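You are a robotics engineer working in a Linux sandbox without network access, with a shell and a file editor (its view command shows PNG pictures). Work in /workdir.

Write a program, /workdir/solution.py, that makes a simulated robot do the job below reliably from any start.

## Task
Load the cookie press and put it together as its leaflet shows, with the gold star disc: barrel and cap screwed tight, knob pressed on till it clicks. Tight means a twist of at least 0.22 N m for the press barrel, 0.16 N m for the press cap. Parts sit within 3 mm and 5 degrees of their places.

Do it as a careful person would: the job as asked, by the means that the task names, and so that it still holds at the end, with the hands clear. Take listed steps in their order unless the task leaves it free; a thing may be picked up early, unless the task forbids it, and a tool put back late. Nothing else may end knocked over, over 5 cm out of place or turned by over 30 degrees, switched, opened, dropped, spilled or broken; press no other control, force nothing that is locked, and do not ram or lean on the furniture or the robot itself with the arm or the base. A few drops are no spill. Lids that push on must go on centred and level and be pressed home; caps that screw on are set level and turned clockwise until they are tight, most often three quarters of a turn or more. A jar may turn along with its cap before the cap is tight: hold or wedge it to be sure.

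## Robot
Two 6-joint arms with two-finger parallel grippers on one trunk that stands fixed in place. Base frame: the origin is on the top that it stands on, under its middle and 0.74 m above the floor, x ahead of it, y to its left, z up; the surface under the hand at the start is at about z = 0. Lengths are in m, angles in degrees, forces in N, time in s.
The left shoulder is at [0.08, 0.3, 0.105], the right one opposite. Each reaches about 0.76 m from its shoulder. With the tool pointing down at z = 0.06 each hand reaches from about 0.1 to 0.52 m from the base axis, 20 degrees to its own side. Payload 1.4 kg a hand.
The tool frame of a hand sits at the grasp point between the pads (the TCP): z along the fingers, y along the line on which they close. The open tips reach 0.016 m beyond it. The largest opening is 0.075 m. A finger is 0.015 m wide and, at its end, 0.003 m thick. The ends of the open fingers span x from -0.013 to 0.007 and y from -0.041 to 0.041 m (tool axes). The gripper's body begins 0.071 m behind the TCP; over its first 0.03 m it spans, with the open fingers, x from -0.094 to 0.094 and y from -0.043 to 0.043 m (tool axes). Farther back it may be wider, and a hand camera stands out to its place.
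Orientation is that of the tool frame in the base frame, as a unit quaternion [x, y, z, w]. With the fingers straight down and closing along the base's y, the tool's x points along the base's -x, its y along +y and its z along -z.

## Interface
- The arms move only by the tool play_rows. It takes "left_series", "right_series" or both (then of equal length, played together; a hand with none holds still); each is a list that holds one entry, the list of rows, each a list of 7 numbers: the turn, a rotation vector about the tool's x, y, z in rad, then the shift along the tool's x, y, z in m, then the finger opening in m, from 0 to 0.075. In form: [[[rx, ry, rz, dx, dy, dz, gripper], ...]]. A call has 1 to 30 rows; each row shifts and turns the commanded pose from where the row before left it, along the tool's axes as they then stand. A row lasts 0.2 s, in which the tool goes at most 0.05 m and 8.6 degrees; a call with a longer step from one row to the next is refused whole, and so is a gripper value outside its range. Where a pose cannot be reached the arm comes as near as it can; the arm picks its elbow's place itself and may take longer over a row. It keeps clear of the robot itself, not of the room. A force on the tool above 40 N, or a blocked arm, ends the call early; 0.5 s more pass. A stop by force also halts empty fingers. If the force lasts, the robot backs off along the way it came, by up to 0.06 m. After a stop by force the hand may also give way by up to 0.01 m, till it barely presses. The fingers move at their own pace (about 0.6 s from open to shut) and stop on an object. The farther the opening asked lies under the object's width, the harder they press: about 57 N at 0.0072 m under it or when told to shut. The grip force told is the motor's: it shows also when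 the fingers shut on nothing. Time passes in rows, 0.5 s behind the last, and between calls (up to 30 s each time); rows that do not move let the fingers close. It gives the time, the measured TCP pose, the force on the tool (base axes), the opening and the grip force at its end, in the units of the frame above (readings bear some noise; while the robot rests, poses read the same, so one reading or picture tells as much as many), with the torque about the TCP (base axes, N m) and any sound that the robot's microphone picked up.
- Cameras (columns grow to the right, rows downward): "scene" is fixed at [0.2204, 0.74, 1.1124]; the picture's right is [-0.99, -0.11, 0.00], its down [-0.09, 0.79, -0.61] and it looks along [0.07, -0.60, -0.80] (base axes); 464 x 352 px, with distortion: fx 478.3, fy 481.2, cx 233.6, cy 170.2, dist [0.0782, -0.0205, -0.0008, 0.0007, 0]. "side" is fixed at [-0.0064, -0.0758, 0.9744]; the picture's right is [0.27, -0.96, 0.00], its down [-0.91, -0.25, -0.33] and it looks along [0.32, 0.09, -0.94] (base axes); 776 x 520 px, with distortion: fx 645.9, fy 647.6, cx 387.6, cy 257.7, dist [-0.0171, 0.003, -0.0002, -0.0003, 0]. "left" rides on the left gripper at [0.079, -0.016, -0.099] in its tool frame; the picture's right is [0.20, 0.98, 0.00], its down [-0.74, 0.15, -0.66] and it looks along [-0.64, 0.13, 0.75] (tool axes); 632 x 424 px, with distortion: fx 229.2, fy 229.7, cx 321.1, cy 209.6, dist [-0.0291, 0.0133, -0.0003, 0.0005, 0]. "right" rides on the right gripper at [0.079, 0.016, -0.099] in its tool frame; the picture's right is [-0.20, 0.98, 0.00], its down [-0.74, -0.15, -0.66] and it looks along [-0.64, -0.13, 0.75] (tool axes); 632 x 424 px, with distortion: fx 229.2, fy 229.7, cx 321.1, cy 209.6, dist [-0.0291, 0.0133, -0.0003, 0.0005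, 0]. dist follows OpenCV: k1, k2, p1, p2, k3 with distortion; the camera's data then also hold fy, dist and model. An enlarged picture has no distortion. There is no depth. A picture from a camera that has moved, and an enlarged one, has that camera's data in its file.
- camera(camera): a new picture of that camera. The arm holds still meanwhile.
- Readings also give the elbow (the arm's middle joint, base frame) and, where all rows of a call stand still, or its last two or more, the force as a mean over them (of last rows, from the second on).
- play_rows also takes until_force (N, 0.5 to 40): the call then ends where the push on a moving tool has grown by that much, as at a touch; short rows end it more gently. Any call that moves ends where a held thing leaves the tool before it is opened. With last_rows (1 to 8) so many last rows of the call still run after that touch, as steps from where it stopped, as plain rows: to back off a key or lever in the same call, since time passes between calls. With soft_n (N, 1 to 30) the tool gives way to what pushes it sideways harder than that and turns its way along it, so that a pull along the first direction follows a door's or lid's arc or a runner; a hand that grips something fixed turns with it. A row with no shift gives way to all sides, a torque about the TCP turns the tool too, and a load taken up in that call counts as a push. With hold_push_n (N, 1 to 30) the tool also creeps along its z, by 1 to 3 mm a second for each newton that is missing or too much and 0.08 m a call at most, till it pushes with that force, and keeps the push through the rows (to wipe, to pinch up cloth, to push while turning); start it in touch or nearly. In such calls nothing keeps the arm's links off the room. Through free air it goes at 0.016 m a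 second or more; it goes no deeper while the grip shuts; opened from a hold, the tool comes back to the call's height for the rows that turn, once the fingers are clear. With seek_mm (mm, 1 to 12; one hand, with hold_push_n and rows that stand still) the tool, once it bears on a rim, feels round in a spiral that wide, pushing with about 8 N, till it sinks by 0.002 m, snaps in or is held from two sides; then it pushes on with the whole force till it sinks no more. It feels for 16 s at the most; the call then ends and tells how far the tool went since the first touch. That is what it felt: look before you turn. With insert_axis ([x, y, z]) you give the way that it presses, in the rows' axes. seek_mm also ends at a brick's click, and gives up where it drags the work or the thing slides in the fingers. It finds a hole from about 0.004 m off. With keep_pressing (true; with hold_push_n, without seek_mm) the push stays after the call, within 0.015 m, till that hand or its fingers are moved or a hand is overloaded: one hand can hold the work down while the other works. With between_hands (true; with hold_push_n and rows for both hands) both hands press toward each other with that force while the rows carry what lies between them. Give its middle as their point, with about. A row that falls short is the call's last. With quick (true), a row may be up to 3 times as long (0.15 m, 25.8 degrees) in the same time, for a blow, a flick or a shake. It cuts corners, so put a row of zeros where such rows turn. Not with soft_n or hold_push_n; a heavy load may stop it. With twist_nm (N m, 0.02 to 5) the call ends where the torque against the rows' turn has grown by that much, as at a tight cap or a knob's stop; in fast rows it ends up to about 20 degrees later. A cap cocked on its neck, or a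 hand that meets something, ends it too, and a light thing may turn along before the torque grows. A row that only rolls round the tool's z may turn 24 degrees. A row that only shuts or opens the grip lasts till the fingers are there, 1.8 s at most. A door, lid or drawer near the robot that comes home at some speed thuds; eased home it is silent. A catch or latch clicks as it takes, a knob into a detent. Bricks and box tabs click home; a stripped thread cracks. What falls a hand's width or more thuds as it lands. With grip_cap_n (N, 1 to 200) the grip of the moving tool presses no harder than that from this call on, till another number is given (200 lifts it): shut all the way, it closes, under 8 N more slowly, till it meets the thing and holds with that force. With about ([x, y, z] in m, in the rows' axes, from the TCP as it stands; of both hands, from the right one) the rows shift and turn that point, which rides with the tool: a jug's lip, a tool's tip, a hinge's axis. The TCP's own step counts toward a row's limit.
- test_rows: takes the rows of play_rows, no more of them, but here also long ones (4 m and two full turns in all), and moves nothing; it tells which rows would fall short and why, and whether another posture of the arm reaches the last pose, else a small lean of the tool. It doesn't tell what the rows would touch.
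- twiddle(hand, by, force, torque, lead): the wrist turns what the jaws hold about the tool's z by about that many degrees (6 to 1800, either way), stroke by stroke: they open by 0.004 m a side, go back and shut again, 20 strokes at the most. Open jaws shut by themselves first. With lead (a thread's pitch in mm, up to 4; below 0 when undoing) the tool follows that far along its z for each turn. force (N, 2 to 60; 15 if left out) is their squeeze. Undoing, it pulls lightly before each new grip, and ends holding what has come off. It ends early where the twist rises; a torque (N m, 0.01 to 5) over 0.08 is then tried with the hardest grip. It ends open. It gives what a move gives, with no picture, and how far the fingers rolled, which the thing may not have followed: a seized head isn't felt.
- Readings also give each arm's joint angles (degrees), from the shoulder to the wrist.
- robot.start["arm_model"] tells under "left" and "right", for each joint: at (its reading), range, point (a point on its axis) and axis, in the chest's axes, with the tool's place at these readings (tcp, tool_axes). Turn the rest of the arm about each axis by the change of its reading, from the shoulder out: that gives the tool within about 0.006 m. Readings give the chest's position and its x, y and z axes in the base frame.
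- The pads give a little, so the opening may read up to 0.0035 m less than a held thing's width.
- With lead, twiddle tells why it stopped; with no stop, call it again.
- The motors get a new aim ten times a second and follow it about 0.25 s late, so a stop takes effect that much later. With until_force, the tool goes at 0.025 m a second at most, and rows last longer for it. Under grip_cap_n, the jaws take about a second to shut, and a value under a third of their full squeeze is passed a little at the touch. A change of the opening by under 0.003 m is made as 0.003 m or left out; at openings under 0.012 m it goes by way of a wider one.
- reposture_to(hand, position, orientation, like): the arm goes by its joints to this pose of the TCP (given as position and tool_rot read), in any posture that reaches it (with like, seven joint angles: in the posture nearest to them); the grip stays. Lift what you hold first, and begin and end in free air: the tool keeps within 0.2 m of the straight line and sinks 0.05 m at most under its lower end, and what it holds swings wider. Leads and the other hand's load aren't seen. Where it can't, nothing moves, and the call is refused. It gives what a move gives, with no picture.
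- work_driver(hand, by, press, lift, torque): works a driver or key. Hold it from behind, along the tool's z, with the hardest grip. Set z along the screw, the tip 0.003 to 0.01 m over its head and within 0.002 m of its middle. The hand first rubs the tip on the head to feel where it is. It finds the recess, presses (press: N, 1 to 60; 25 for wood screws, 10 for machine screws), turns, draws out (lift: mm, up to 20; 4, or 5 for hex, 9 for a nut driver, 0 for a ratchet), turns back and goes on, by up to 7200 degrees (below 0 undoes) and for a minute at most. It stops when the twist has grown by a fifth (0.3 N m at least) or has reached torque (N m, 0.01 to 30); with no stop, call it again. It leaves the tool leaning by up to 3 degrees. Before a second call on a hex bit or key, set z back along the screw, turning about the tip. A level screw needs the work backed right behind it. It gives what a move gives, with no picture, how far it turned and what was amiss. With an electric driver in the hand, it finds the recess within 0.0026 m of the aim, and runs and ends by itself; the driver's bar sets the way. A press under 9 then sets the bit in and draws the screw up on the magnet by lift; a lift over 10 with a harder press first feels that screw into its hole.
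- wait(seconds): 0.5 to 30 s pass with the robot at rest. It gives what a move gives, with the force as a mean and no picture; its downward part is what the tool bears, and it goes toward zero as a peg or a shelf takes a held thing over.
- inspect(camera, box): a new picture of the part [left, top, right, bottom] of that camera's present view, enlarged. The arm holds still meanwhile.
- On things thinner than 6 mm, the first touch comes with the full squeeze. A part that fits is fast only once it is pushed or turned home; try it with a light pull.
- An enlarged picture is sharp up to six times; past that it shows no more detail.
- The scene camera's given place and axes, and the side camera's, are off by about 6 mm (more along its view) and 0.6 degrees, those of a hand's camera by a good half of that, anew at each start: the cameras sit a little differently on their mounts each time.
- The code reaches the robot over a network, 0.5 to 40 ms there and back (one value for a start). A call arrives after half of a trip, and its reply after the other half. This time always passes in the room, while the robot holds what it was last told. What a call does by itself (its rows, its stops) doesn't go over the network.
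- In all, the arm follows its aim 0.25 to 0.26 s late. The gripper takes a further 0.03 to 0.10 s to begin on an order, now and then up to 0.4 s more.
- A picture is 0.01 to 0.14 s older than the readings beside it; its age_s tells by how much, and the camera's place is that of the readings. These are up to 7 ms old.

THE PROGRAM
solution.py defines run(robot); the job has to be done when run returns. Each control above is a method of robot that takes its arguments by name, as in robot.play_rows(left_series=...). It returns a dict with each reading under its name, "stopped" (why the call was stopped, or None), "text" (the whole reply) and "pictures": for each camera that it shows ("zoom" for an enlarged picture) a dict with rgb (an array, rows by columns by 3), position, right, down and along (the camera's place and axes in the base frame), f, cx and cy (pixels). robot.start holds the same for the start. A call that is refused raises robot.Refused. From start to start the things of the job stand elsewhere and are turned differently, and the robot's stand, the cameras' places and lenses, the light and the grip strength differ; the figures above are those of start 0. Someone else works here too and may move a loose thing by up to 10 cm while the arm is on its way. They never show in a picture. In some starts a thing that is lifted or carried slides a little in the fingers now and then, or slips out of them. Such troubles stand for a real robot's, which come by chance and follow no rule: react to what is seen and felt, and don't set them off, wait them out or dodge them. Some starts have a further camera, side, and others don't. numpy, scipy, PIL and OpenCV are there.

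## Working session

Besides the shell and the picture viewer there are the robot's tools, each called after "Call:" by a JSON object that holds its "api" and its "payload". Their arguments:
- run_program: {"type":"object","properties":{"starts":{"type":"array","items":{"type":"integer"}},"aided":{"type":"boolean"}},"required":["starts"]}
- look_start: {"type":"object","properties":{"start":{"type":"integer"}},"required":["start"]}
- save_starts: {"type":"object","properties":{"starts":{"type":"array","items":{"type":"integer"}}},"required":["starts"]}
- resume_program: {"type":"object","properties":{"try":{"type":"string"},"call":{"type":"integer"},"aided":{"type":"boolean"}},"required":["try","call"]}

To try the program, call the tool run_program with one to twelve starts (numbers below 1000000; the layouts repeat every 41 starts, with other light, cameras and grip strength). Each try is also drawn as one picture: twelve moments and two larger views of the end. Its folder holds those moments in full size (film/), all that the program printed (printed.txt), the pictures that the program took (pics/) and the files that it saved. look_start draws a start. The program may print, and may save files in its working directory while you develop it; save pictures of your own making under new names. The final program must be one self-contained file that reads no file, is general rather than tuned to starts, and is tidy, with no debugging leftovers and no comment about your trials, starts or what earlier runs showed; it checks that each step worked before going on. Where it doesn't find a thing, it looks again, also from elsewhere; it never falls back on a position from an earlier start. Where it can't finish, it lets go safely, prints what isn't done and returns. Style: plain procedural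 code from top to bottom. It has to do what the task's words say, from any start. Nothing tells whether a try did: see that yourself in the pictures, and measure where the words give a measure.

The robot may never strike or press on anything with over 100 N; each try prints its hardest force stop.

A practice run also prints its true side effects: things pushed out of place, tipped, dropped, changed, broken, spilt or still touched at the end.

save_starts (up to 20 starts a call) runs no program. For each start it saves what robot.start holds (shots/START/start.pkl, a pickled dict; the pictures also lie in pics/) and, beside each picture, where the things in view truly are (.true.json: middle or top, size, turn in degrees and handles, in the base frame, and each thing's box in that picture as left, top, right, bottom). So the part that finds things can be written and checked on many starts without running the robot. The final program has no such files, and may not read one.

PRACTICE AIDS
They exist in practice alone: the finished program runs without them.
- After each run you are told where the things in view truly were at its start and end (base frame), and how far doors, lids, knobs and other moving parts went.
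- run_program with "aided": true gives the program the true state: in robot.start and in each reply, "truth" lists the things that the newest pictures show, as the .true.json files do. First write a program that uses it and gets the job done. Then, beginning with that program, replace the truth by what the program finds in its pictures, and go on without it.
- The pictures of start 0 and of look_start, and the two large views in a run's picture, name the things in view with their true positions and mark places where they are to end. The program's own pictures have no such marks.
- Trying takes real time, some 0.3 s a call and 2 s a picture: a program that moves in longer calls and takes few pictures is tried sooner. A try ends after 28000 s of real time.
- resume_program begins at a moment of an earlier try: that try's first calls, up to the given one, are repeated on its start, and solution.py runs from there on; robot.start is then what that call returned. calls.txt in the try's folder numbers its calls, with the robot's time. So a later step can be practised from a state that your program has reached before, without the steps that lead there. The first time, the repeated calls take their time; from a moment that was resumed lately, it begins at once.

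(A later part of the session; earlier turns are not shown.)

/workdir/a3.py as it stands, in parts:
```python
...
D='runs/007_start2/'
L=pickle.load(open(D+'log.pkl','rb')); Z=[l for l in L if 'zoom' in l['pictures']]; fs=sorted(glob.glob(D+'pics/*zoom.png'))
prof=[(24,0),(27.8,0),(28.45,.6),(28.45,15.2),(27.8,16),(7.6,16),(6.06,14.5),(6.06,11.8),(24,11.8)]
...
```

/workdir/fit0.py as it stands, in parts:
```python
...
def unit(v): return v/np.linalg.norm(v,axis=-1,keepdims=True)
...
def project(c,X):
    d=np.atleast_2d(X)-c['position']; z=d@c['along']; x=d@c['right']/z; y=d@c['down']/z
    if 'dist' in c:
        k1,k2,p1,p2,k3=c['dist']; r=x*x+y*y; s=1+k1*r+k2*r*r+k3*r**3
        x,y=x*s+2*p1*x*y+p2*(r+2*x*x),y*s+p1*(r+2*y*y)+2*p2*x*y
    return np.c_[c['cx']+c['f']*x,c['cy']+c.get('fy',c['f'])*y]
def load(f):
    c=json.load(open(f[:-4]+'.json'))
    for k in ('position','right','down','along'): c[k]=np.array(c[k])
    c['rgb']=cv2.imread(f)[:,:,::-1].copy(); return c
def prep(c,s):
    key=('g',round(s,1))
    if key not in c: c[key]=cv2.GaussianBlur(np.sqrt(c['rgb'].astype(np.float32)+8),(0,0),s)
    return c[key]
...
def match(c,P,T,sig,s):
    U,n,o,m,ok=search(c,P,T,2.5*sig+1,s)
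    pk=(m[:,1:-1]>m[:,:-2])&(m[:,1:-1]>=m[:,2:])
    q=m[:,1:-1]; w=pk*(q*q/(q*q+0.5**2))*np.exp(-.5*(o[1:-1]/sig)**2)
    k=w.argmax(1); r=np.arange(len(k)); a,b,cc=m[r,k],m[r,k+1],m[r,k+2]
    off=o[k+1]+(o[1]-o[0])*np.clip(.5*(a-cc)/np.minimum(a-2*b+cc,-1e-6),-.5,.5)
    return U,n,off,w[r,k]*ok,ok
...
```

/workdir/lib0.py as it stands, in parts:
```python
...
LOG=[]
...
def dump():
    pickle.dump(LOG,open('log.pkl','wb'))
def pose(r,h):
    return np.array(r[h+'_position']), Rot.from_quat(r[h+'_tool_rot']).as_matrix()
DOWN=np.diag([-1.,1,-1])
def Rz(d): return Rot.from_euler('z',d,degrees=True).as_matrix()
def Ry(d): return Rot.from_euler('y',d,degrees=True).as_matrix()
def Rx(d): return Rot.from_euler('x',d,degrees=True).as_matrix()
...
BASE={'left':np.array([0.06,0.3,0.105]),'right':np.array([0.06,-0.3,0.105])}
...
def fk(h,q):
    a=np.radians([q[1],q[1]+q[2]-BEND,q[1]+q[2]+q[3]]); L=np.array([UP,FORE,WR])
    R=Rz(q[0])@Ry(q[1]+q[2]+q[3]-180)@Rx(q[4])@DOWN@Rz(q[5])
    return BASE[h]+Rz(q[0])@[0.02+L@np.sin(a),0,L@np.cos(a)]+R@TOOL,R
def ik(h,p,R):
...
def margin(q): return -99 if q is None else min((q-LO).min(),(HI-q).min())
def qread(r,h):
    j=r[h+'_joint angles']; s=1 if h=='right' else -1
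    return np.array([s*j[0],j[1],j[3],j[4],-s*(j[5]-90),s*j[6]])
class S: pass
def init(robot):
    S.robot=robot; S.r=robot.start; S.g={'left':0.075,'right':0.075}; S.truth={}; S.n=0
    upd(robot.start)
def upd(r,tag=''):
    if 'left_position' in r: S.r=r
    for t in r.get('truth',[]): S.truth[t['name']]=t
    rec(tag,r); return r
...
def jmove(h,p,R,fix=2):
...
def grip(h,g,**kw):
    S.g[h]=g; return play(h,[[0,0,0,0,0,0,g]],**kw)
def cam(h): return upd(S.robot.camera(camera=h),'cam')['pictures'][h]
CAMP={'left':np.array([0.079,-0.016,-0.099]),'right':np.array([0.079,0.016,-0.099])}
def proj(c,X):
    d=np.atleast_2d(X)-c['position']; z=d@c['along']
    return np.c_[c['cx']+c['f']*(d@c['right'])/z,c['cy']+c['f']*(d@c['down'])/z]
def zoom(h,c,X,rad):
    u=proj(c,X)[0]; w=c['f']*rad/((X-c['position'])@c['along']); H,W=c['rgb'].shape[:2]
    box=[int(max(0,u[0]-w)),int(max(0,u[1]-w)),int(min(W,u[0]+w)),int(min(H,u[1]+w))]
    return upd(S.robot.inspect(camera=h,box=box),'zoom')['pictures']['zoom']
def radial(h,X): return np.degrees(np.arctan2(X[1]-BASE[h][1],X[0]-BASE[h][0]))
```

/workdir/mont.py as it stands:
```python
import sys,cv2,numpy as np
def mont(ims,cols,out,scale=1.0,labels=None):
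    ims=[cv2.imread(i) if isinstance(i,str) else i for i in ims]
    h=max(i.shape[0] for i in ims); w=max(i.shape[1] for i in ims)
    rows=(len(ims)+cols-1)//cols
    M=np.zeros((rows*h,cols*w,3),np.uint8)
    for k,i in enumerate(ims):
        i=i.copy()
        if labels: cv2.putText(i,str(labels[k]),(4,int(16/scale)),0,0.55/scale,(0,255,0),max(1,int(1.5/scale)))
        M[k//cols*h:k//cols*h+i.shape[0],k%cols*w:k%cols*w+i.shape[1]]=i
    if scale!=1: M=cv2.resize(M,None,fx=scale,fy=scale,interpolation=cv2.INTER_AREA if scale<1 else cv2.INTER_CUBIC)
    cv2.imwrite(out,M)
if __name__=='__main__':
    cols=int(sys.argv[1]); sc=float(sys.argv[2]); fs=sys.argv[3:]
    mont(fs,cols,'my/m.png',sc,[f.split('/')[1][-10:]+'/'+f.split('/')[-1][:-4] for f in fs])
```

View /workdir/my/m.png

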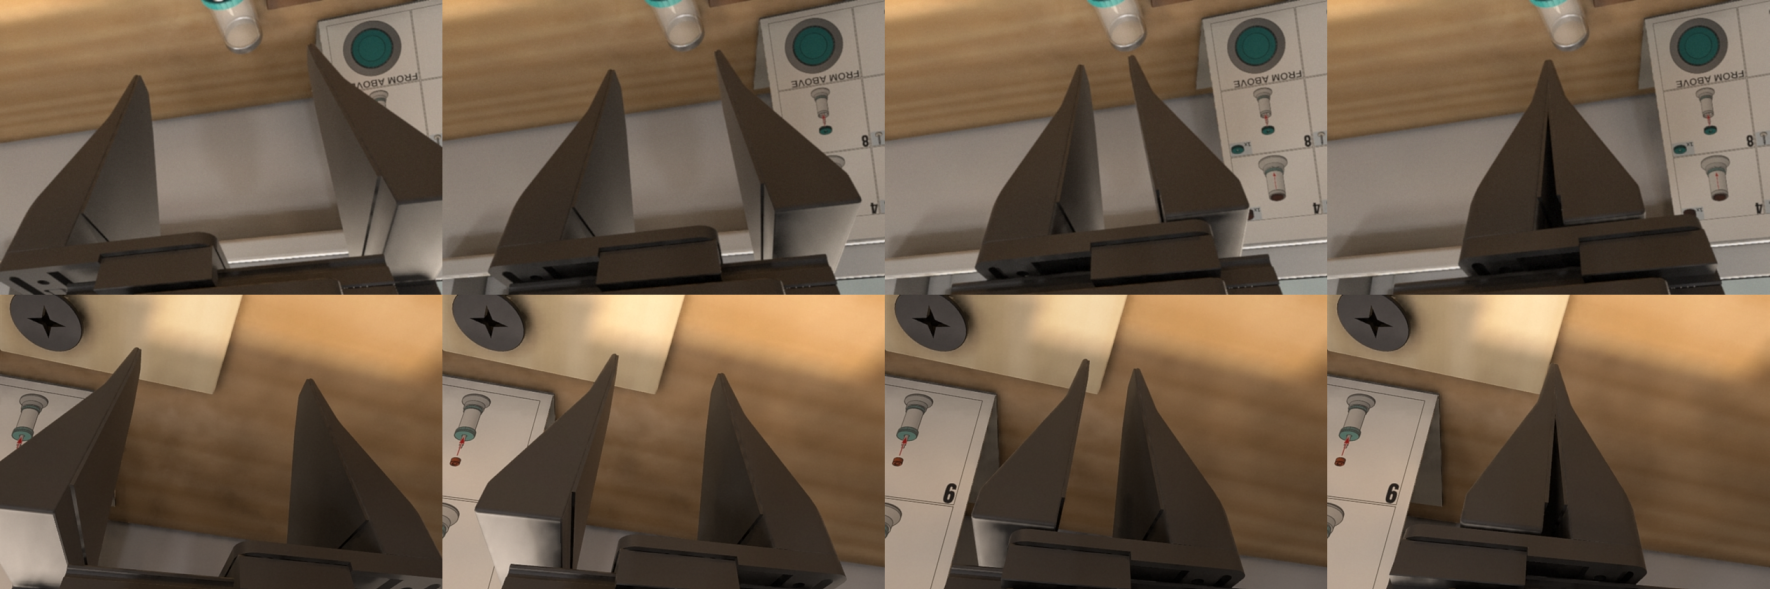

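```bash
cd /workdir; cat > e4.py <<'EOF'
def run(robot):
    init(robot)
    # right camera looks horizontally (+y) at the left gripper
    R=Rz(75)@Ry(-50)@DOWN; jmove('right',np.array([0.24,-0.14,0.17]),R,fix=1)
    c=cam('right')
    for yaw,g in ((-90,0.075),(0,0.075),(0,0.0),(-90,0.0)):
        S.g['left']=g
        jmove('left',np.array([0.27,0.12,0.155]),Rz(yaw)@DOWN,fix=1)
        c=cam('right'); z=zoom('right',c,np.array([0.27,0.12,0.25]),0.13); LOG[-1]['pose']=pose(S.r,'left')
        z=zoom('right',c,np.array([0.27,0.12,0.18]),0.055); LOG[-1]['pose']=pose(S.r,'left')
    dump()
EOF
cat lib0.py e4.py > solution.py
```

```text
(no output)
```

Call:
{"api": "run_program", "payload": {"starts": [2]}}

```text
start 2: the program ran to its end; ended at 17 s after 23 calls; force stops 0; side effects: none; picture: runs/008_start2/film.png
truly, at the start (base frame, m): cookie press foot middle [0.338, 0.023, 0.017], turned 29.0 degrees; gold star disc middle [0.355, 0.18, 0.02], turned -90.0 degrees; brown dough round middle [0.278, 0.331, 0.012], turned 26.0 degrees; cream dough round middle [0.335, 0.269, 0.022], turned 82.0 degrees; pink dough round middle [0.466, 0.102, 0.012], turned -94.0 degrees; press plunger middle [0.325, -0.327, 0.042], turned -161.0 degrees; orange stop collar middle [0.35, -0.23, 0.017], turned -90.0 degrees; press barrel middle [0.451, -0.303, 0.026], turned 6.0 degrees; press cap middle [0.384, -0.142, 0.018], turned -113.0 degrees; plunger knob middle [0.18, -0.115, 0.015], turned -31.0 degrees; dough board middle [0.355, 0.22, 0.009], turned -90.0 degrees; black cross disc middle [0.437, 0.18, 0.02], turned -90.0 degrees; press parts board middle [0.355, -0.18, 0.005], turned -90.0 degrees; silver sun disc middle [0.273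, 0.18, 0.02], turned -90.0 degrees; cookie press leaflet middle [0.61, 0.012, 0.133], turned -88.0 degrees
truly, at the end (base frame, m): cookie press foot middle [0.338, 0.023, 0.017], turned 29.0 degrees; gold star disc middle [0.355, 0.18, 0.02], turned -90.0 degrees; brown dough round middle [0.278, 0.331, 0.012], turned 26.0 degrees; cream dough round middle [0.335, 0.269, 0.022], turned 82.0 degrees; pink dough round middle [0.466, 0.102, 0.012], turned -94.0 degrees; press plunger middle [0.325, -0.327, 0.042], turned -161.0 degrees; orange stop collar middle [0.35, -0.23, 0.017], turned -90.0 degrees; press barrel middle [0.451, -0.303, 0.026], turned 6.0 degrees; press cap middle [0.384, -0.142, 0.018], turned -113.0 degrees; plunger knob middle [0.18, -0.115, 0.015], turned -31.0 degrees; silver sun disc middle [0.273, 0.18, 0.02], turned -90.0 degrees; dough board middle [0.355, 0.22, 0.009], turned -90.0 degrees; press parts board middle [0.355, -0.18, 0.005], turned -90.0 degrees; black cross disc middle [0.437, 0.18, 0.02], turned -90.0 degrees; cookie press leaflet middle [0.61, 0.012, 0.133], turned -88.0 degrees
```

```bash
cd /workdir; cat > a4.py <<'EOF'
from fit0 import *
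from mont import mont
D='runs/008_start2/'
L=pickle.load(open(D+'log.pkl','rb')); Z=[l for l in L if 'zoom' in l['pictures']]; fs=sorted(glob.glob(D+'pics/*zoom.png'))
ims=[]
for k,(l,f) in enumerate(zip(Z,fs)):
    if k in(4,6,7): continue
    cam=load(f); p,R=l['pose']; ax=1 if k in(0,1,6,7) else 0
    s=0.0004 if k%2==0 else 0.0002; n=640
    a,b=np.meshgrid((np.arange(n)-n/2)*s,(np.arange(n)-n*.8)*s)
    P=p+a[...,None]*R[:,ax]+b[...,None]*R[:,2]; U=project(cam,P.reshape(-1,3)).reshape(n,n,2).astype(np.float32)
    im=cv2.remap(np.uint8(255*(cam['rgb'][:,:,::-1]/255.)**.6),U[...,0],U[...,1],1); st=20 if k%2==0 else 10
    for m in range(-200,200,st):
        x=int(n/2+m/1000/s); y=int(n*.8+m/1000/s)
        im[::4,x:x+1]=(0,255,0) if 0<=x<n else 0 ; im[y:y+1,::4]=(0,255,0) if 0<=y<n else 0
        cv2.putText(im,str(m),(x-8,n-5),0,.35,(0,0,255)); cv2.putText(im,str(m),(0,y),0,.35,(0,0,255))
    ims.append(im)
mont(ims,3,'my/m.png',0.95)
EOF
python3 a4.py
```

```text
(no output)
```

View /workdir/my/m.png

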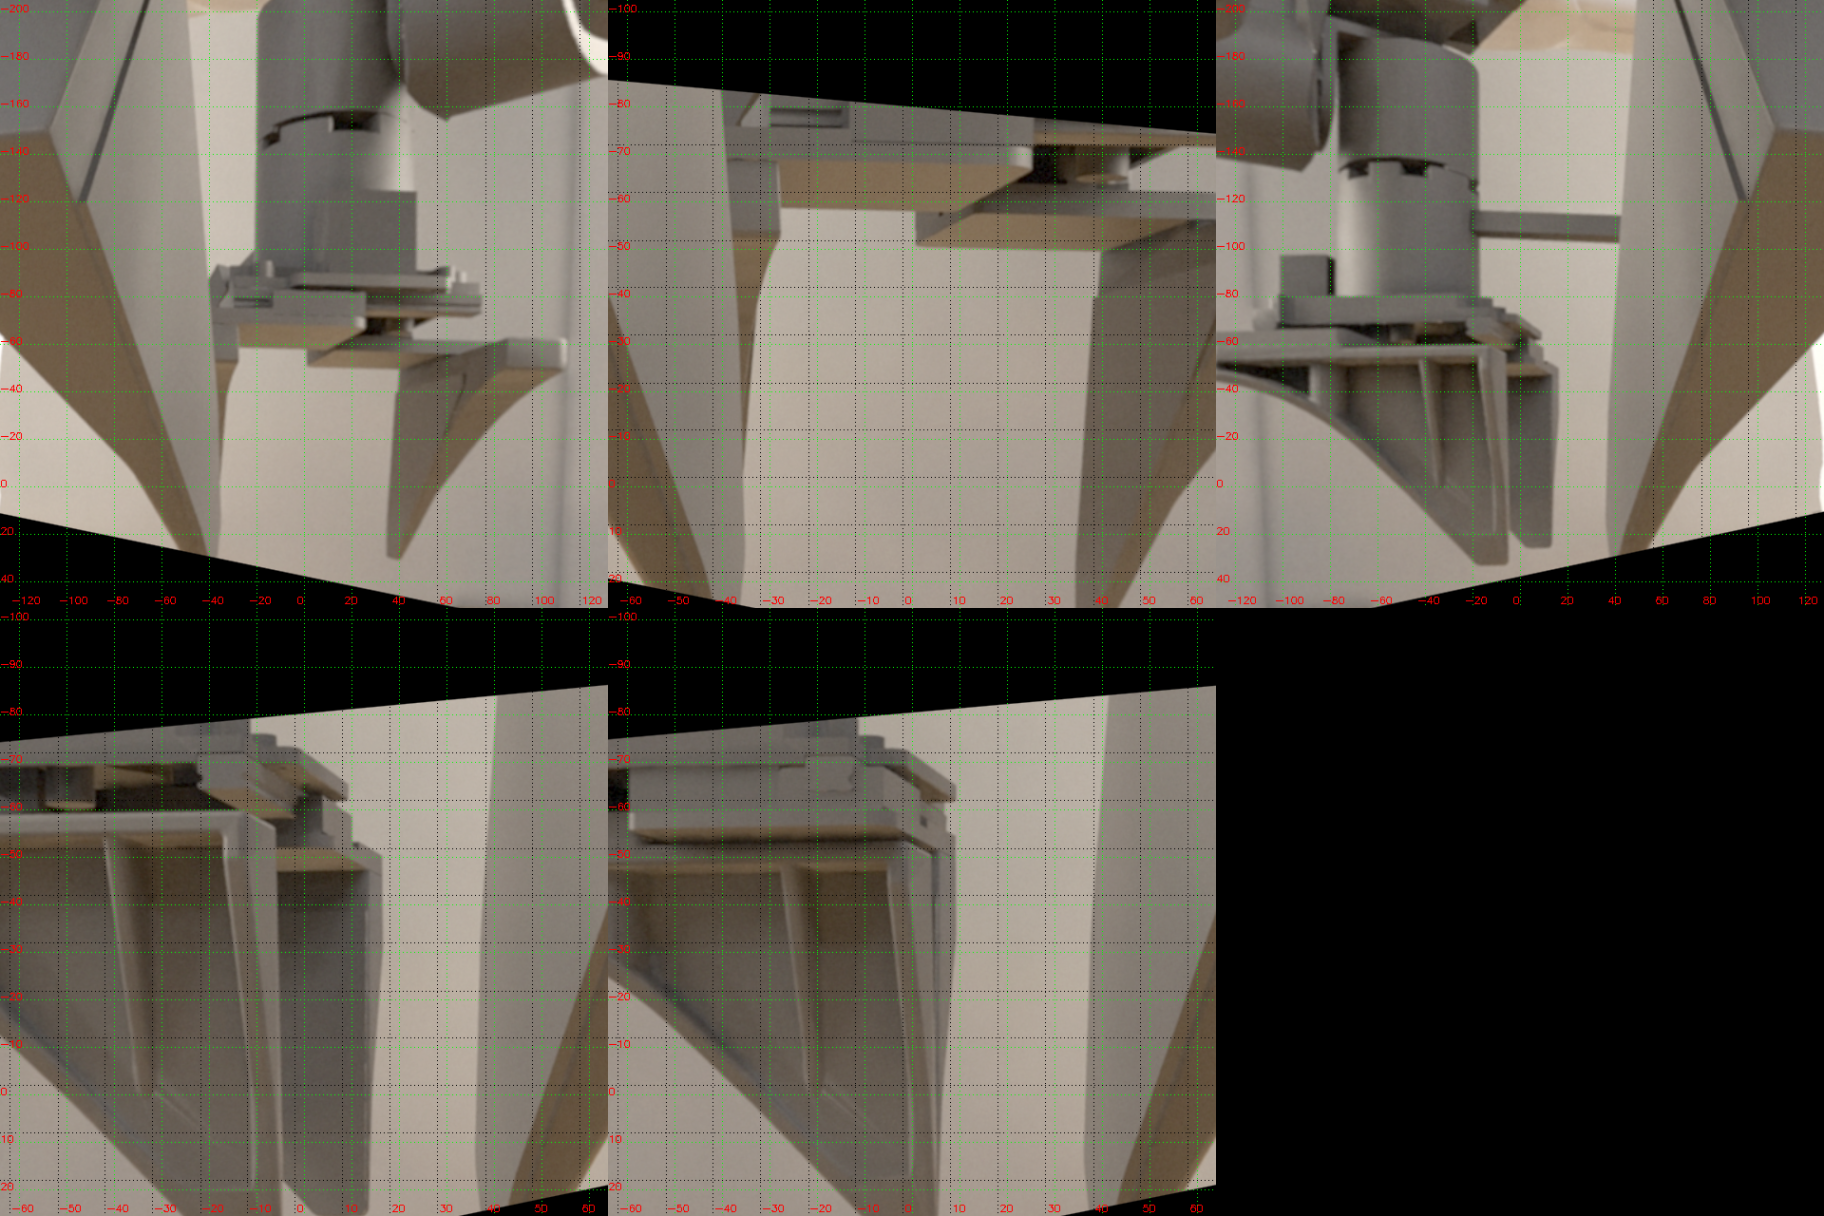

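```bash
cd /workdir
python3 - <<'EOF'
import cv2,numpy as np
from mont import mont
ims=[]
for h in ('left','right'):
    E=np.zeros((424*2,632*2),np.float32)
    for s in range(31):
        im=cv2.imread(f'shots/{s}/pics/000_{h}.png'); g=cv2.resize(cv2.cvtColor(im,cv2.COLOR_BGR2GRAY),None,fx=2,fy=2,interpolation=cv2.INTER_CUBIC)
        E+=cv2.Canny(cv2.GaussianBlur(g,(0,0),1.5),25,60)/255.
    ims.append(cv2.applyColorMap(np.uint8(np.clip(E*35,0,255)),cv2.COLORMAP_INFERNO)[280:,200:1080])
mont(ims,2,'my/m.png')
EOF
```

```text
(no output)
```

View /workdir/my/m.png

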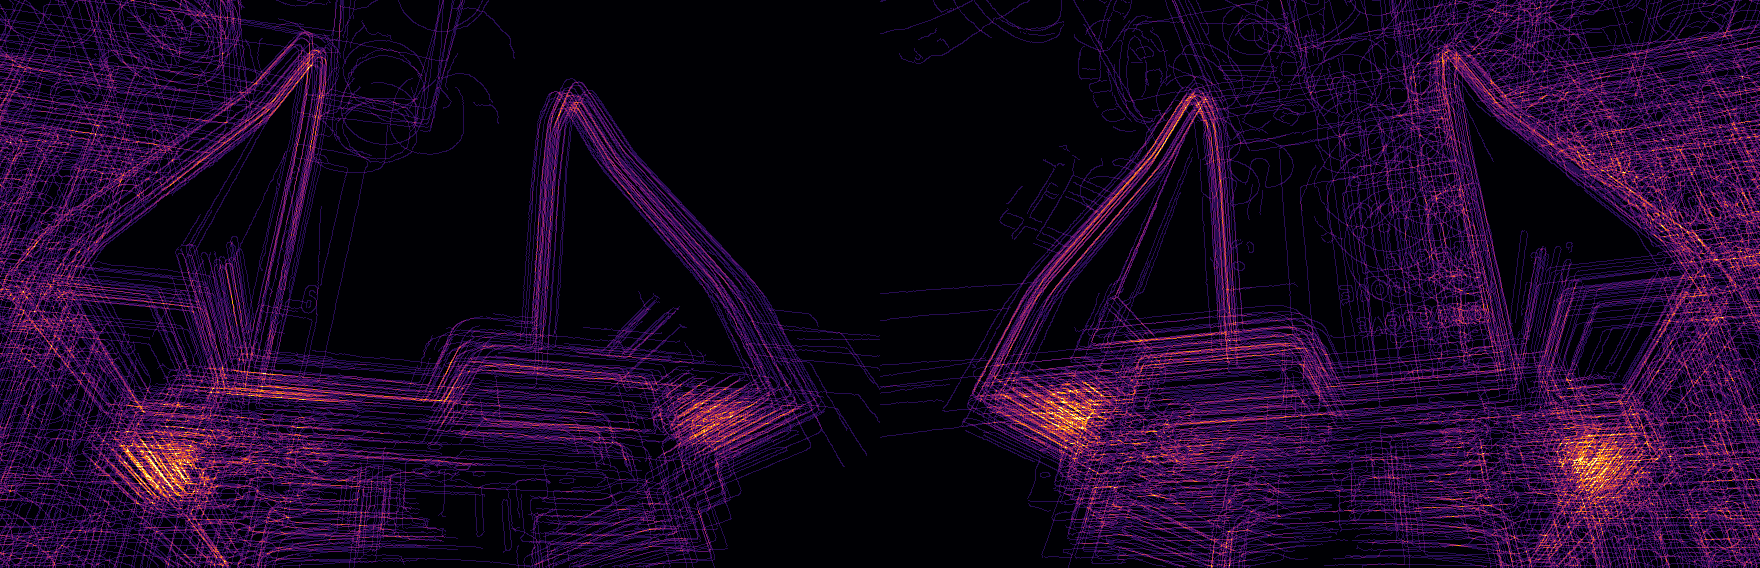

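```bash
cd /workdir; cat > cover.py <<'EOF'
exec(open('/workdir/lib0.py').read())
for s in range(31):
    d=pickle.load(open(f'shots/{s}/start.pkl','rb'))
    if max(np.abs(np.array(d['left_position'])-[.397,.297,.11]).max(),np.abs(np.array(d['right_position'])-[.397,-.297,.118]).max())>.012: print(s,d['left_position'],d['right_position'],qread(d,'left'),qread(d,'right'))
CR={'left':Rot.from_rotvec(np.radians([-34.36,-27.95,74.68])).as_matrix(),'right':Rot.from_rotvec(np.radians([-29.45,-36.27,96.8])).as_matrix()}
X,Y=np.meshgrid(np.arange(.08,.56,.02),np.arange(-.58,.42,.02)); G=np.c_[X.ravel(),Y.ravel(),X.ravel()*0+.02]
G=G[np.minimum(*[np.linalg.norm((G-BASE[h])[:,:2],axis=1) for h in BASE])>.07]
C=[]
for h in BASE:
  for yaw in range(-90,91,10):
    for r in (.15,.2,.25,.3):
      for th in (0,10,20):
       for side in (-20,0,20):
        for roll in (-110,-90,-45,0,45,90,110):
            R=Rz(yaw)@Ry(-th)@Rx(side)@DOWN@Rz(roll)
            for z in np.arange(.27,.139,-.01):
                p=BASE[h]*[1,1,0]+Rz(yaw)@[r,0,z]; q=ik(h,p,R)
                if margin(q)>3: break
            else: continue
            if p[0]>.30+max(0,z-.1)*.4 or abs(p[1])<.06 or abs(p[1])>.5: continue
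            e=p+R@CAMP[h]
            if np.linalg.norm((e-BASE[h])[:2])<.11 or q[1]<-15: continue
            Q=(G-e)@R@CR[h]; u=229*Q[:,0]/Q[:,2]; v=229*Q[:,1]/Q[:,2]
            ok=(Q[:,2]>0)&(abs(u)<280)&(v>-185)&(v<70)&~((v>-55)&(abs(u)<25+(v+55)*.6))
            dist=np.linalg.norm(G-e,axis=1); el=(e[2]-.02)/dist
            # own upper arm hides what lies behind the base
            b=(BASE[h]-e)[:2]; dd=(G-e)[:,:2]; t=np.clip(dd@b/(dd*dd).sum(1),0,1); ok&=np.linalg.norm(dd*t[:,None]-b,axis=1)>.06
            C.append((h,q.round(),p.round(3),(yaw,r,th,side,roll),ok*np.clip((.6-dist)/.25,0,1)*(el>.5)))
A=np.array([c[-1] for c in C]); print(A.shape)
sel=[]
def val(idx):
    S_=np.sort(np.vstack([A[idx],np.zeros((2,len(G)))]),0); return S_[-1],S_[-2]
def best(idx):
    a,b=val(idx); return int((np.sqrt(np.maximum(a,A))+.5*np.sqrt(np.minimum(a,np.maximum(b,A)))).sum(1).argmax())
for k in range(8): sel.append(best(sel))
for it in range(4):
    for k in range(8): sel[k]=best(sel[:k]+sel[k+1:])
for i in sorted(sel): print(C[i][:4])
a,b=val(sel); print((a>.3).mean(),(b>.3).mean(),G[a<.3][:,:2].round(2).tolist()[:30])
EOF
time python3 cover.py
```

```text
23 [0.397, 0.2965, 0.1121] [0.1871, -0.6293, 0.1195] [-0.4 25.8 76.  79.6 -0.3 -0.5] [-62.2  21.3  80.5  77.4  -0.8 -62. ]
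29 [0.3963, 0.2967, 0.1232] [0.3977, -0.2963, 0.1273] [-0.4 26.  73.2 82.5 -0.3 -0.4] [ 0.4 26.2 72.  83.2  0.4  0.5]
(2960, 1170)
('left', array([-53.,  -4.,  91.,  83.,  -1., -38.]), array([0.185, 0.083, 0.2  ]), (-60, 0.25, 10, 0, -45))
('left', array([-55.,  14.,  84.,  83.,   0.,  40.]), array([0.253, 0.07 , 0.15 ]), (-50, 0.3, 0, 0, 45))
('left', array([ 14.,  -5., 101.,  83., -22., -65.]), array([0.306, 0.257, 0.19 ]), (-10, 0.25, 10, -20, -90))
('left', array([  0.,  -7., 103.,  84.,   0., 100.]), array([0.306, 0.343, 0.16 ]), (10, 0.25, 0, 0, 110))
('right', array([ -6.,  -9., 104.,  84., -22., -84.]), array([ 0.277, -0.425,  0.19 ]), (-30, 0.25, 10, -20, -110))
('right', array([-16.,   3.,  94.,  83.,   0.,  39.]), array([ 0.306, -0.343,  0.16 ]), (-10, 0.25, 0, 0, 45))
('right', array([ 0., -2., 88., 84.,  0.,  0.]), array([ 0.31, -0.3 ,  0.2 ]), (0, 0.25, 10, 0, 0))
('right', array([20.,  5., 89., 84., 22., 69.]), array([ 0.29 , -0.107,  0.2  ]), (40, 0.3, 10, 20, 90))
1.0 0.8888888888888888 []
real	0m9.340s
user	0m8.876s
sys	0m0.417s
```

```bash
cd /workdir; cat > e5.py <<'EOF'
SURV=[(52,5,88,83,0,35),(25,0,90,82,0,-10),(-5,-2,88,83,0,0),(-45,-5,95,83,0,0),(0,-7,103,84,0,100),(0,-7,103,84,0,-100)]
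def run(robot):
    init(robot); rs=np.random.RandomState(1)
    NAMES=['cookie press foot','gold star disc','black cross disc','silver sun disc','cream dough round','press cap','orange stop collar']
    for h in ('left','right'): jmove(h,*fk(h,np.array([0,-5,92,83,0,0.])),fix=0)
    for h in ('right','left'):
        m=np.array([1,1,1,1,1,1]) if h=='right' else np.array([-1,1,1,1,-1,-1])
        for g in (0.075,0.03,0.0):
            grip(h,g); upd(robot.inspect(camera=h,box=[160,130,480,344]),'fing'); LOG[-1].update(g=S.r[h+'_finger_gap'],pose=pose(S.r,h),hand=h)
        Q=[np.array(q)*m*1. for q in SURV]
        tg=[n for n in NAMES if np.linalg.norm((S.truth[n]['centre']-BASE[h])[:2])<.46]
        while len(Q)<20:
            X=np.array(S.truth[tg[rs.randint(len(tg))]]['centre'])
            R=Rz(radial(h,X))@Ry(-rs.uniform(0,40))@Rx(rs.uniform(-25,25))@DOWN@Rz(rs.uniform(-100,100))
            p=X-R[:,2]*rs.uniform(.09,.2); q=ik(h,p,R)
            if margin(q)>3 and p[0]<.36 and p[2]>.125 and (p+R@CAMP[h])[2]>.16 and q[1]>-5: Q.append(q)
        for k,q in enumerate(Q):
            jmove(h,*fk(h,q),fix=0)
            c=cam(h); LOG[-1].update(pose=pose(S.r,h),hand=h,k=k); o=[]
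            for n in NAMES:
                X=np.array(S.truth[n]['centre']); u=proj(c,X)[0]
                if (X-c['position'])@c['along']>0 and 50<u[0]<580 and 35<u[1]<270 and not(u[1]>130 and abs(u[0]-321)<45+(u[1]-150)*.6): o.append((np.linalg.norm(X-c['position']),n,X))
            o.sort(key=lambda t:t[0])
            for d,n,X in (o[:1]+o[2:3] if k<6 else o[:1]):
                zoom(h,c,X,S.truth[n]['size'][0]/2+.025); LOG[-1].update(pose=pose(S.r,h),hand=h,k=k,name=n,X=X)
        jmove(h,*fk(h,np.array([-20,-5,92,83,0,0.])*m),fix=0)
    dump()
EOF
cat lib0.py e5.py > solution.py
```

```text
(no output)
```

Call:
{"api": "run_program", "payload": {"starts": [1,4,13], "aided": true}}

```text
start 1: the program ran to its end; ended at 111 s after 136 calls; force stops 0; side effects: none; picture: runs/009_start1/film.png
truly, at the start (base frame, m): cookie press foot middle [0.31, -0.078, 0.017], turned -36.0 degrees; gold star disc middle [0.355, 0.08, 0.02], turned -90.0 degrees; brown dough round middle [0.413, 0.008, 0.012], turned 14.0 degrees; cream dough round middle [0.31, 0.16, 0.022], turned 58.0 degrees; pink dough round middle [0.318, 0.231, 0.012], turned 109.0 degrees; press plunger middle [0.502, -0.268, 0.045], turned -91.0 degrees; orange stop collar middle [0.395, -0.274, 0.017], turned -10.0 degrees; press barrel middle [0.221, -0.49, 0.026], turned 37.0 degrees; press cap middle [0.331, -0.245, 0.018], turned -169.0 degrees; plunger knob middle [0.439, -0.374, 0.015], turned -15.0 degrees; press parts board middle [0.354, -0.282, 0.005], turned -87.0 degrees; dough board middle [0.355, 0.12, 0.009], turned -90.0 degrees; black cross disc middle [0.437, 0.08, 0.02], turned -90.0 degrees; silver sun disc middle [0.273, 0.08, 0.02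], turned -90.0 degrees; cookie press leaflet middle [0.621, -0.09, 0.133], turned -90.0 degrees
truly, at the end (base frame, m): cookie press foot middle [0.31, -0.078, 0.017], turned -36.0 degrees; gold star disc middle [0.355, 0.08, 0.02], turned -90.0 degrees; brown dough round middle [0.413, 0.008, 0.012], turned 14.0 degrees; cream dough round middle [0.31, 0.16, 0.022], turned 58.0 degrees; pink dough round middle [0.318, 0.231, 0.012], turned 109.0 degrees; press plunger middle [0.502, -0.268, 0.045], turned -91.0 degrees; orange stop collar middle [0.395, -0.274, 0.017], turned -10.0 degrees; press barrel middle [0.221, -0.49, 0.026], turned 37.0 degrees; press cap middle [0.331, -0.245, 0.018], turned -169.0 degrees; plunger knob middle [0.439, -0.374, 0.015], turned -15.0 degrees; press parts board middle [0.354, -0.282, 0.005], turned -87.0 degrees; dough board middle [0.355, 0.12, 0.009], turned -90.0 degrees; silver sun disc middle [0.273, 0.08, 0.02], turned -90.0 degrees; black cross disc middle [0.437, 0.08, 0.02], turned -90.0 degrees

start 4: the program ran to its end; ended at 115 s after 137 calls; force stops 0; side effects: none; picture: runs/009_start4/film.png
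truly, at the start (base frame, m): cookie press foot middle [0.372, 0.039, 0.017], turned 34.0 degrees; gold star disc middle [0.356, 0.177, 0.02], turned -87.0 degrees; brown dough round middle [0.236, 0.349, 0.012], turned -15.0 degrees; cream dough round middle [0.337, 0.238, 0.022], turned -76.0 degrees; pink dough round middle [0.268, 0.052, 0.012], turned -84.0 degrees; press plunger middle [0.273, -0.107, 0.052], turned -170.0 degrees; orange stop collar middle [0.373, -0.22, 0.017], turned 136.0 degrees; press barrel middle [0.282, -0.243, 0.035], turned -172.0 degrees; press cap middle [0.367, -0.149, 0.018], turned -89.0 degrees; plunger knob middle [0.447, -0.293, 0.015], turned 165.0 degrees; dough board middle [0.354, 0.217, 0.009], turned -87.0 degrees; black cross disc middle [0.438, 0.181, 0.02], turned -87.0 degrees; press parts board middle [0.373, -0.184, 0.005], turned -89.0 degrees; silver sun disc middle [0.274, 0.172, 0.02], turned -87.0 degrees; cookie press leaflet middle [0.618, -0.008, 0.133], turned -92.0 degrees
truly, at the end (base frame, m): cookie press foot middle [0.372, 0.039, 0.017], turned 34.0 degrees; brown dough round middle [0.236, 0.349, 0.012], turned -15.0 degrees; cream dough round middle [0.337, 0.238, 0.022], turned -76.0 degrees; pink dough round middle [0.268, 0.052, 0.012], turned -84.0 degrees; press plunger middle [0.273, -0.107, 0.052], turned -170.0 degrees; orange stop collar middle [0.373, -0.22, 0.017], turned 136.0 degrees; press barrel middle [0.282, -0.243, 0.035], turned -172.0 degrees; press cap middle [0.367, -0.149, 0.018], turned -89.0 degrees; plunger knob middle [0.447, -0.293, 0.015], turned 165.0 degrees; dough board middle [0.354, 0.217, 0.009], turned -87.0 degrees; silver sun disc middle [0.274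, 0.172, 0.02], turned -87.0 degrees; press parts board middle [0.373, -0.184, 0.005], turned -89.0 degrees

start 13: the program ran to its end; ended at 124 s after 137 calls; force stops 0; side effects: none; picture: runs/009_start13/film.png
truly, at the start (base frame, m): cookie press foot middle [0.375, 0.026, 0.017], turned -94.0 degrees; gold star disc middle [0.344, 0.172, 0.02], turned -84.0 degrees; brown dough round middle [0.322, 0.111, 0.018], turned 84.0 degrees; cream dough round middle [0.36, 0.237, 0.022], turned -143.0 degrees; pink dough round middle [0.458, 0.32, 0.018], turned -95.0 degrees; press plunger middle [0.346, -0.324, 0.042], turned -32.0 degrees; orange stop collar middle [0.324, -0.229, 0.017], turned -174.0 degrees; press barrel middle [0.407, -0.051, 0.026], turned 112.0 degrees; press cap middle [0.334, -0.147, 0.018], turned -88.0 degrees; plunger knob middle [0.17, -0.185, 0.015], turned 17.0 degrees; dough board middle [0.34, 0.212, 0.009], turned -84.0 degrees; black cross disc middle [0.426, 0.181, 0.02], turned -84.0 degrees; press parts board middle [0.341, -0.182, 0.005], turned -88.0 degrees; silver sun disc middle [0.262, 0.164, 0.02], turned -84.0 degrees; cookie press leaflet middle [0.617, -0.011, 0.133], turned -88.0 degrees
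truly, at the end (base frame, m): cookie press foot middle [0.375, 0.026, 0.017], turned -94.0 degrees; gold star disc middle [0.344, 0.172, 0.02], turned -84.0 degrees; brown dough round middle [0.322, 0.111, 0.018], turned 84.0 degrees; cream dough round middle [0.36, 0.237, 0.022], turned -143.0 degrees; pink dough round middle [0.458, 0.32, 0.018], turned -95.0 degrees; press plunger middle [0.346, -0.324, 0.042], turned -32.0 degrees; orange stop collar middle [0.324, -0.229, 0.017], turned -174.0 degrees; press barrel middle [0.407, -0.051, 0.026], turned 112.0 degrees; press cap middle [0.334, -0.147, 0.018], turned -88.0 degrees; plunger knob middle [0.17, -0.185, 0.015], turned 17.0 degrees; dough board middle [0.34, 0.212, 0.009], turned -84.0 degrees; silver sun disc middle [0.262, 0.164, 0.02], turned -84.0 degrees; press parts board middle [0.341, -0.182, 0.005], turned -88.0 degrees; black cross disc middle [0.426, 0.181, 0.02], turned -84.0 degrees
```

```bash
cd /workdir; ls runs; 
```

```text
002_start0
004_start0
005_start3
006_start16
007_start2
008_start2
009_start1
009_start13
009_start4
```

```bash
cd /workdir; cat > fing.py <<'EOF'
from fit0 import *
from mont import mont
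from scipy.optimize import least_squares
np.set_printoptions(precision=2,suppress=True,linewidth=200)
CAMP={'left':np.array([0.079,-0.016,-0.099]),'right':np.array([0.079,0.016,-0.099])}
def pose(r,h): return np.array(r[h+'_position']), Rot.from_quat(r[h+'_tool_rot']).as_matrix()
def totool(c,p,R):
    c=dict(c); c['position']=R.T@(c['position']-p)
    for k in ('right','down','along'): c[k]=R.T@c[k]
    return c
G=[]  # groups: (hand,[(cam,gap)])
for D in ['runs/007_start2/']+sorted(glob.glob('runs/009*/')):
    L=pickle.load(open(D+'log.pkl','rb')); Z=[l for l in L if 'zoom' in l['pictures']]; fs=sorted(glob.glob(D+'pics/*zoom.png')); d={}
    for l,f in zip(Z,fs):
        if l['tag']=='fing':
            h=l.get('hand') or ('left' if l['pose'][0][1]>0 else 'right'); d.setdefault(h,[]).append((totool(load(f),*l['pose']),l['g']))
    G+=list(d.items())
NZ=len(G)
for s in range(31):
    r=pickle.load(open(f'shots/{s}/start.pkl','rb'))
    for h in ('left','right'): G.append((h,[(totool(r['pictures'][h],*pose(r,h)),r[h+'_finger_gap'])]))
CR={h:Rot.from_matrix([np.c_[c[0][0]['right'],c[0][0]['down'],c[0][0]['along']] for hh,c in G if hh==h]).mean().as_matrix() for h in CAMP}
for h in CAMP: print(h,np.mean([c[0][0]['position'] for hh,c in G if hh==h],0)*1000,np.degrees(Rot.from_matrix(CR[h]).as_rotvec()))
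# polyline: outer front edge from base to tip, then back inner edge from tip to base
V0=np.array([(8,28,-40),(8,19,-25),(7.5,10.5,-9),(7,3.2,16),(7,0,16),(-7,0,16),(-20,0,3),(-60,0,-34.)])
SEG=[(0,1),(1,2),(2,3),(5,6),(6,7)]
def model(V,gap):
    P=[];T=[]
    for s in (1,-1):
        W=(V+[0,gap*500,0])*[1,s,1]/1000
        for i,j in SEG+[(3,4)]:
            if i>=5 and gap<.015: continue
            n=2 if i==3 else 12
            for t in (np.arange(n)+.5)/n: P.append(W[i]+(W[j]-W[i])*t); T.append(W[j]-W[i])
    return np.array(P),unit(np.array(T))
def mounted(c,h,x):
    R=Rot.from_rotvec(np.radians(x[3:])).as_matrix()@CR[h]
    c.setdefault('cache',{}); d=dict(c,position=CAMP[h]+x[:3]/1000,right=R[:,0],down=R[:,1],along=R[:,2]); return d
PR=np.array([2,2,2,.35,.35,.35])
def fitm(h,cs,V,x,sigs):
    for sig in sigs:
        M=[]
        for c,g in cs:
            z=c['f']/229; P,T=model(V,g); prep(c,max(.9,sig*z/4)); U,n,off,w,ok=match(mounted(c,h,x),P,T,sig*z,max(.9,sig*z/4)); M.append((c,g,U+n*off[:,None],n,np.sqrt(w)))
        x=least_squares(lambda x:res(h,M,V,x,sig),x).x
    return x,M
def res(h,M,V,x,sig=1): return np.concatenate([((project(mounted(c,h,x),model(V,g)[0])-U)*n).sum(1)*w/max(sig,1) for c,g,U,n,w in M]+[x/PR])
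if __name__=='__main__':
    V=V0.copy(); X=[np.zeros(6) for g in G]; free=np.ones(V.shape,bool); free[[0,1,2,6,7],2]=False
    for rep,sigs in enumerate([(8,6,4),(5,3,2),(4,2,1.2),(3,1.5,.8),(2,1,.6)]):
        R=[fitm(h,cs,V,x if rep>2 else x*0,sigs) for (h,cs),x in zip(G,X)]; X=[r[0] for r in R]
        A=np.eye(free.sum())*.02; b=-(V-V0)[free]*.02
        for (h,cs),(x,M) in zip(G,R):
            def f(y):
                W=V.copy(); W[free]+=y[6:]; return res(h,M,W,x+y[:6])
            y=np.zeros(6+free.sum()); r0=f(y); J=np.array([(f(e*.01)-r0)/.01 for e in np.eye(len(y))]).T; H=J.T@J; g=-J.T@r0
            K=H[6:,:6]@np.linalg.inv(H[:6,:6]); A+=H[6:,6:]-K@H[:6,6:]; b+=g[6:]-K@g[:6]
        V[free]+=np.linalg.solve(A,b)
    print(V); X=np.array(X); print(X[:NZ],X[NZ:].mean(0),X[NZ:].std(0),sep='\n')
    pickle.dump((V,X[:NZ]),open('my/fing.pkl','wb')); ims=[]
    for (h,cs),x in list(zip(G,X))[2:4]:
        for c,g in cs:
            im=np.uint8(255*(c['rgb'][:,:,::-1]/255.)**.6).copy()
            for p in project(mounted(c,h,x),model(V,g)[0]): cv2.circle(im,(int(p[0]*16),int(p[1]*16)),18,(0,255,0),-1,cv2.LINE_AA,4)
            ims.append(im)
    mont(ims,3,'my/m.png',.85)
EOF
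time python3 fing.py
```

```text
left [ 78.96 -16.44 -98.93] [-34.37 -27.94  74.69]
right [  78.99   16.53 -100.38] [-29.48 -36.25  96.8 ]
[[  2.59  30.64 -40.  ]
 [  2.88  18.88 -25.  ]
 [  7.46   6.42  -9.  ]
 [  7.48   2.39  14.14]
 [  5.97   2.85  16.31]
 [ -1.92  -0.22  18.77]
 [-17.57  -0.13   3.  ]
 [-50.6    1.9  -34.  ]]
[[ 1.54 -0.64  4.39  0.18 -1.75 -0.27]
 [ 2.96  1.4   1.88  1.03 -0.45  0.41]
 [ 0.66  0.72  2.07 -0.48 -0.55 -0.43]
 [-2.35  0.98  5.96  1.4   0.04  0.48]
 [-1.1  -2.65  2.13  0.69  1.46 -0.56]
 [ 0.18  2.47  7.6  -0.37 -1.16  0.5 ]
 [ 4.79 -1.52 -4.21 -0.05  0.23 -0.01]
 [ 4.55  0.59 -0.05  0.21 -1.18  0.4 ]]
[ 0.11 -0.02  1.75 -0.06  0.02  0.04]
[2.4  1.68 2.83 0.23 0.18 0.15]
real	0m27.470s
user	0m25.810s
sys	0m1.762s
```

View /workdir/my/m.png

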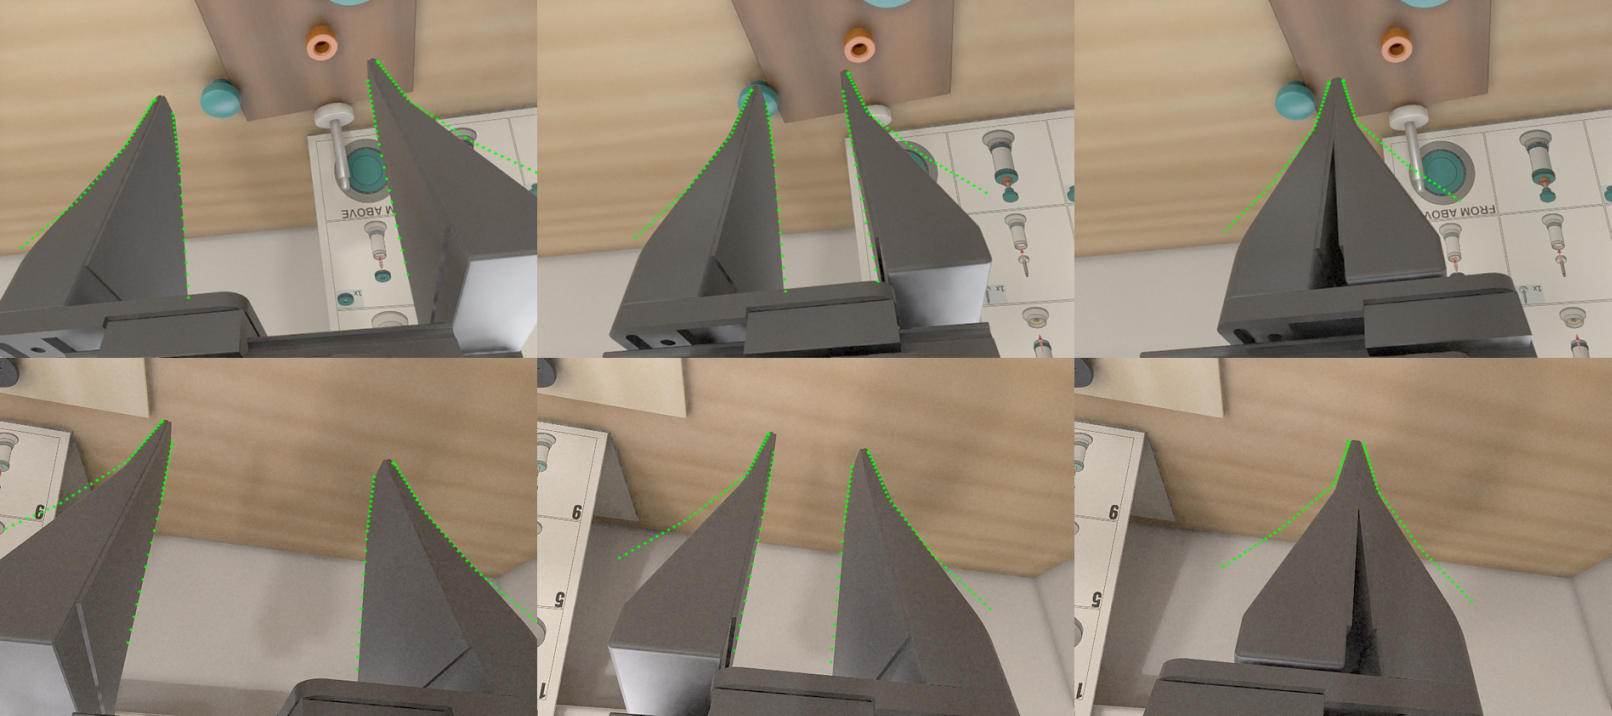

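```bash
cd /workdir; cat > fing2.py <<'EOF'
from fing import *
V,X=pickle.load(open('my/fing.pkl','rb'))
h,cs=G[2]; x=X[2]; c=mounted(cs[2][0],h,x)
def bp(c,u,v,ax,val):
    d=c['along']+c['right']*(u-c['cx'])/c['f']+c['down']*(v-c['cy'])/c['f']; return (c['position']+d*(val/1000-c['position'][ax])/d[ax])*1000
for u,v in [(1331,79),(1322,118),(1300,155),(1270,197),(1240,240),(1225,298),(1342,79),(1357,122),(1385,165),(1412,200),(1440,235),(1447,275),(1345,282),(1334,140)]:
    print(bp(c,u/.85-1264,v/.85,0,7.5))
c=mounted(cs[0][0],h,x)
for u,v in [(165,97),(175,118),(182,200),(188,295)]: print(bp(c,u/.85,v/.85,1,-37.5))
im=np.hstack([np.uint8(255*(G[k][1][0][0]['rgb'][:,:,::-1]/255.)**.6)[60:180,a:a+120] for k,a in ((2,130),(2,390),(3,130),(3,400))])
cv2.imwrite('my/m.png',cv2.resize(im,None,fx=3,fy=3,interpolation=cv2.INTER_CUBIC))
EOF
python3 fing2.py
```

```text
left [ 78.96 -16.44 -98.93] [-34.37 -27.94  74.69]
right [  78.99   16.53 -100.38] [-29.48 -36.25  96.8 ]
[ 7.5  -1.63 15.96]
[ 7.5  -4.11 -5.21]
[  7.5   -9.98 -20.37]
[  7.5  -16.86 -34.35]
[  7.5  -22.56 -46.31]
[  7.5  -22.98 -60.17]
[ 7.5   2.33 14.75]
[ 7.5   6.84 -9.82]
[  7.5   13.59 -28.9 ]
[  7.5   18.84 -41.2 ]
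[  7.5   23.34 -51.29]
[  7.5   22.94 -60.24]
[  7.5    2.69 -59.46]
[  7.5   -0.14 -16.25]
[  4.82 -37.5   18.76]
[ -5.59 -37.5   18.79]
[-25.47 -37.5   -6.3 ]
[-44.78 -37.5  -33.88]
```

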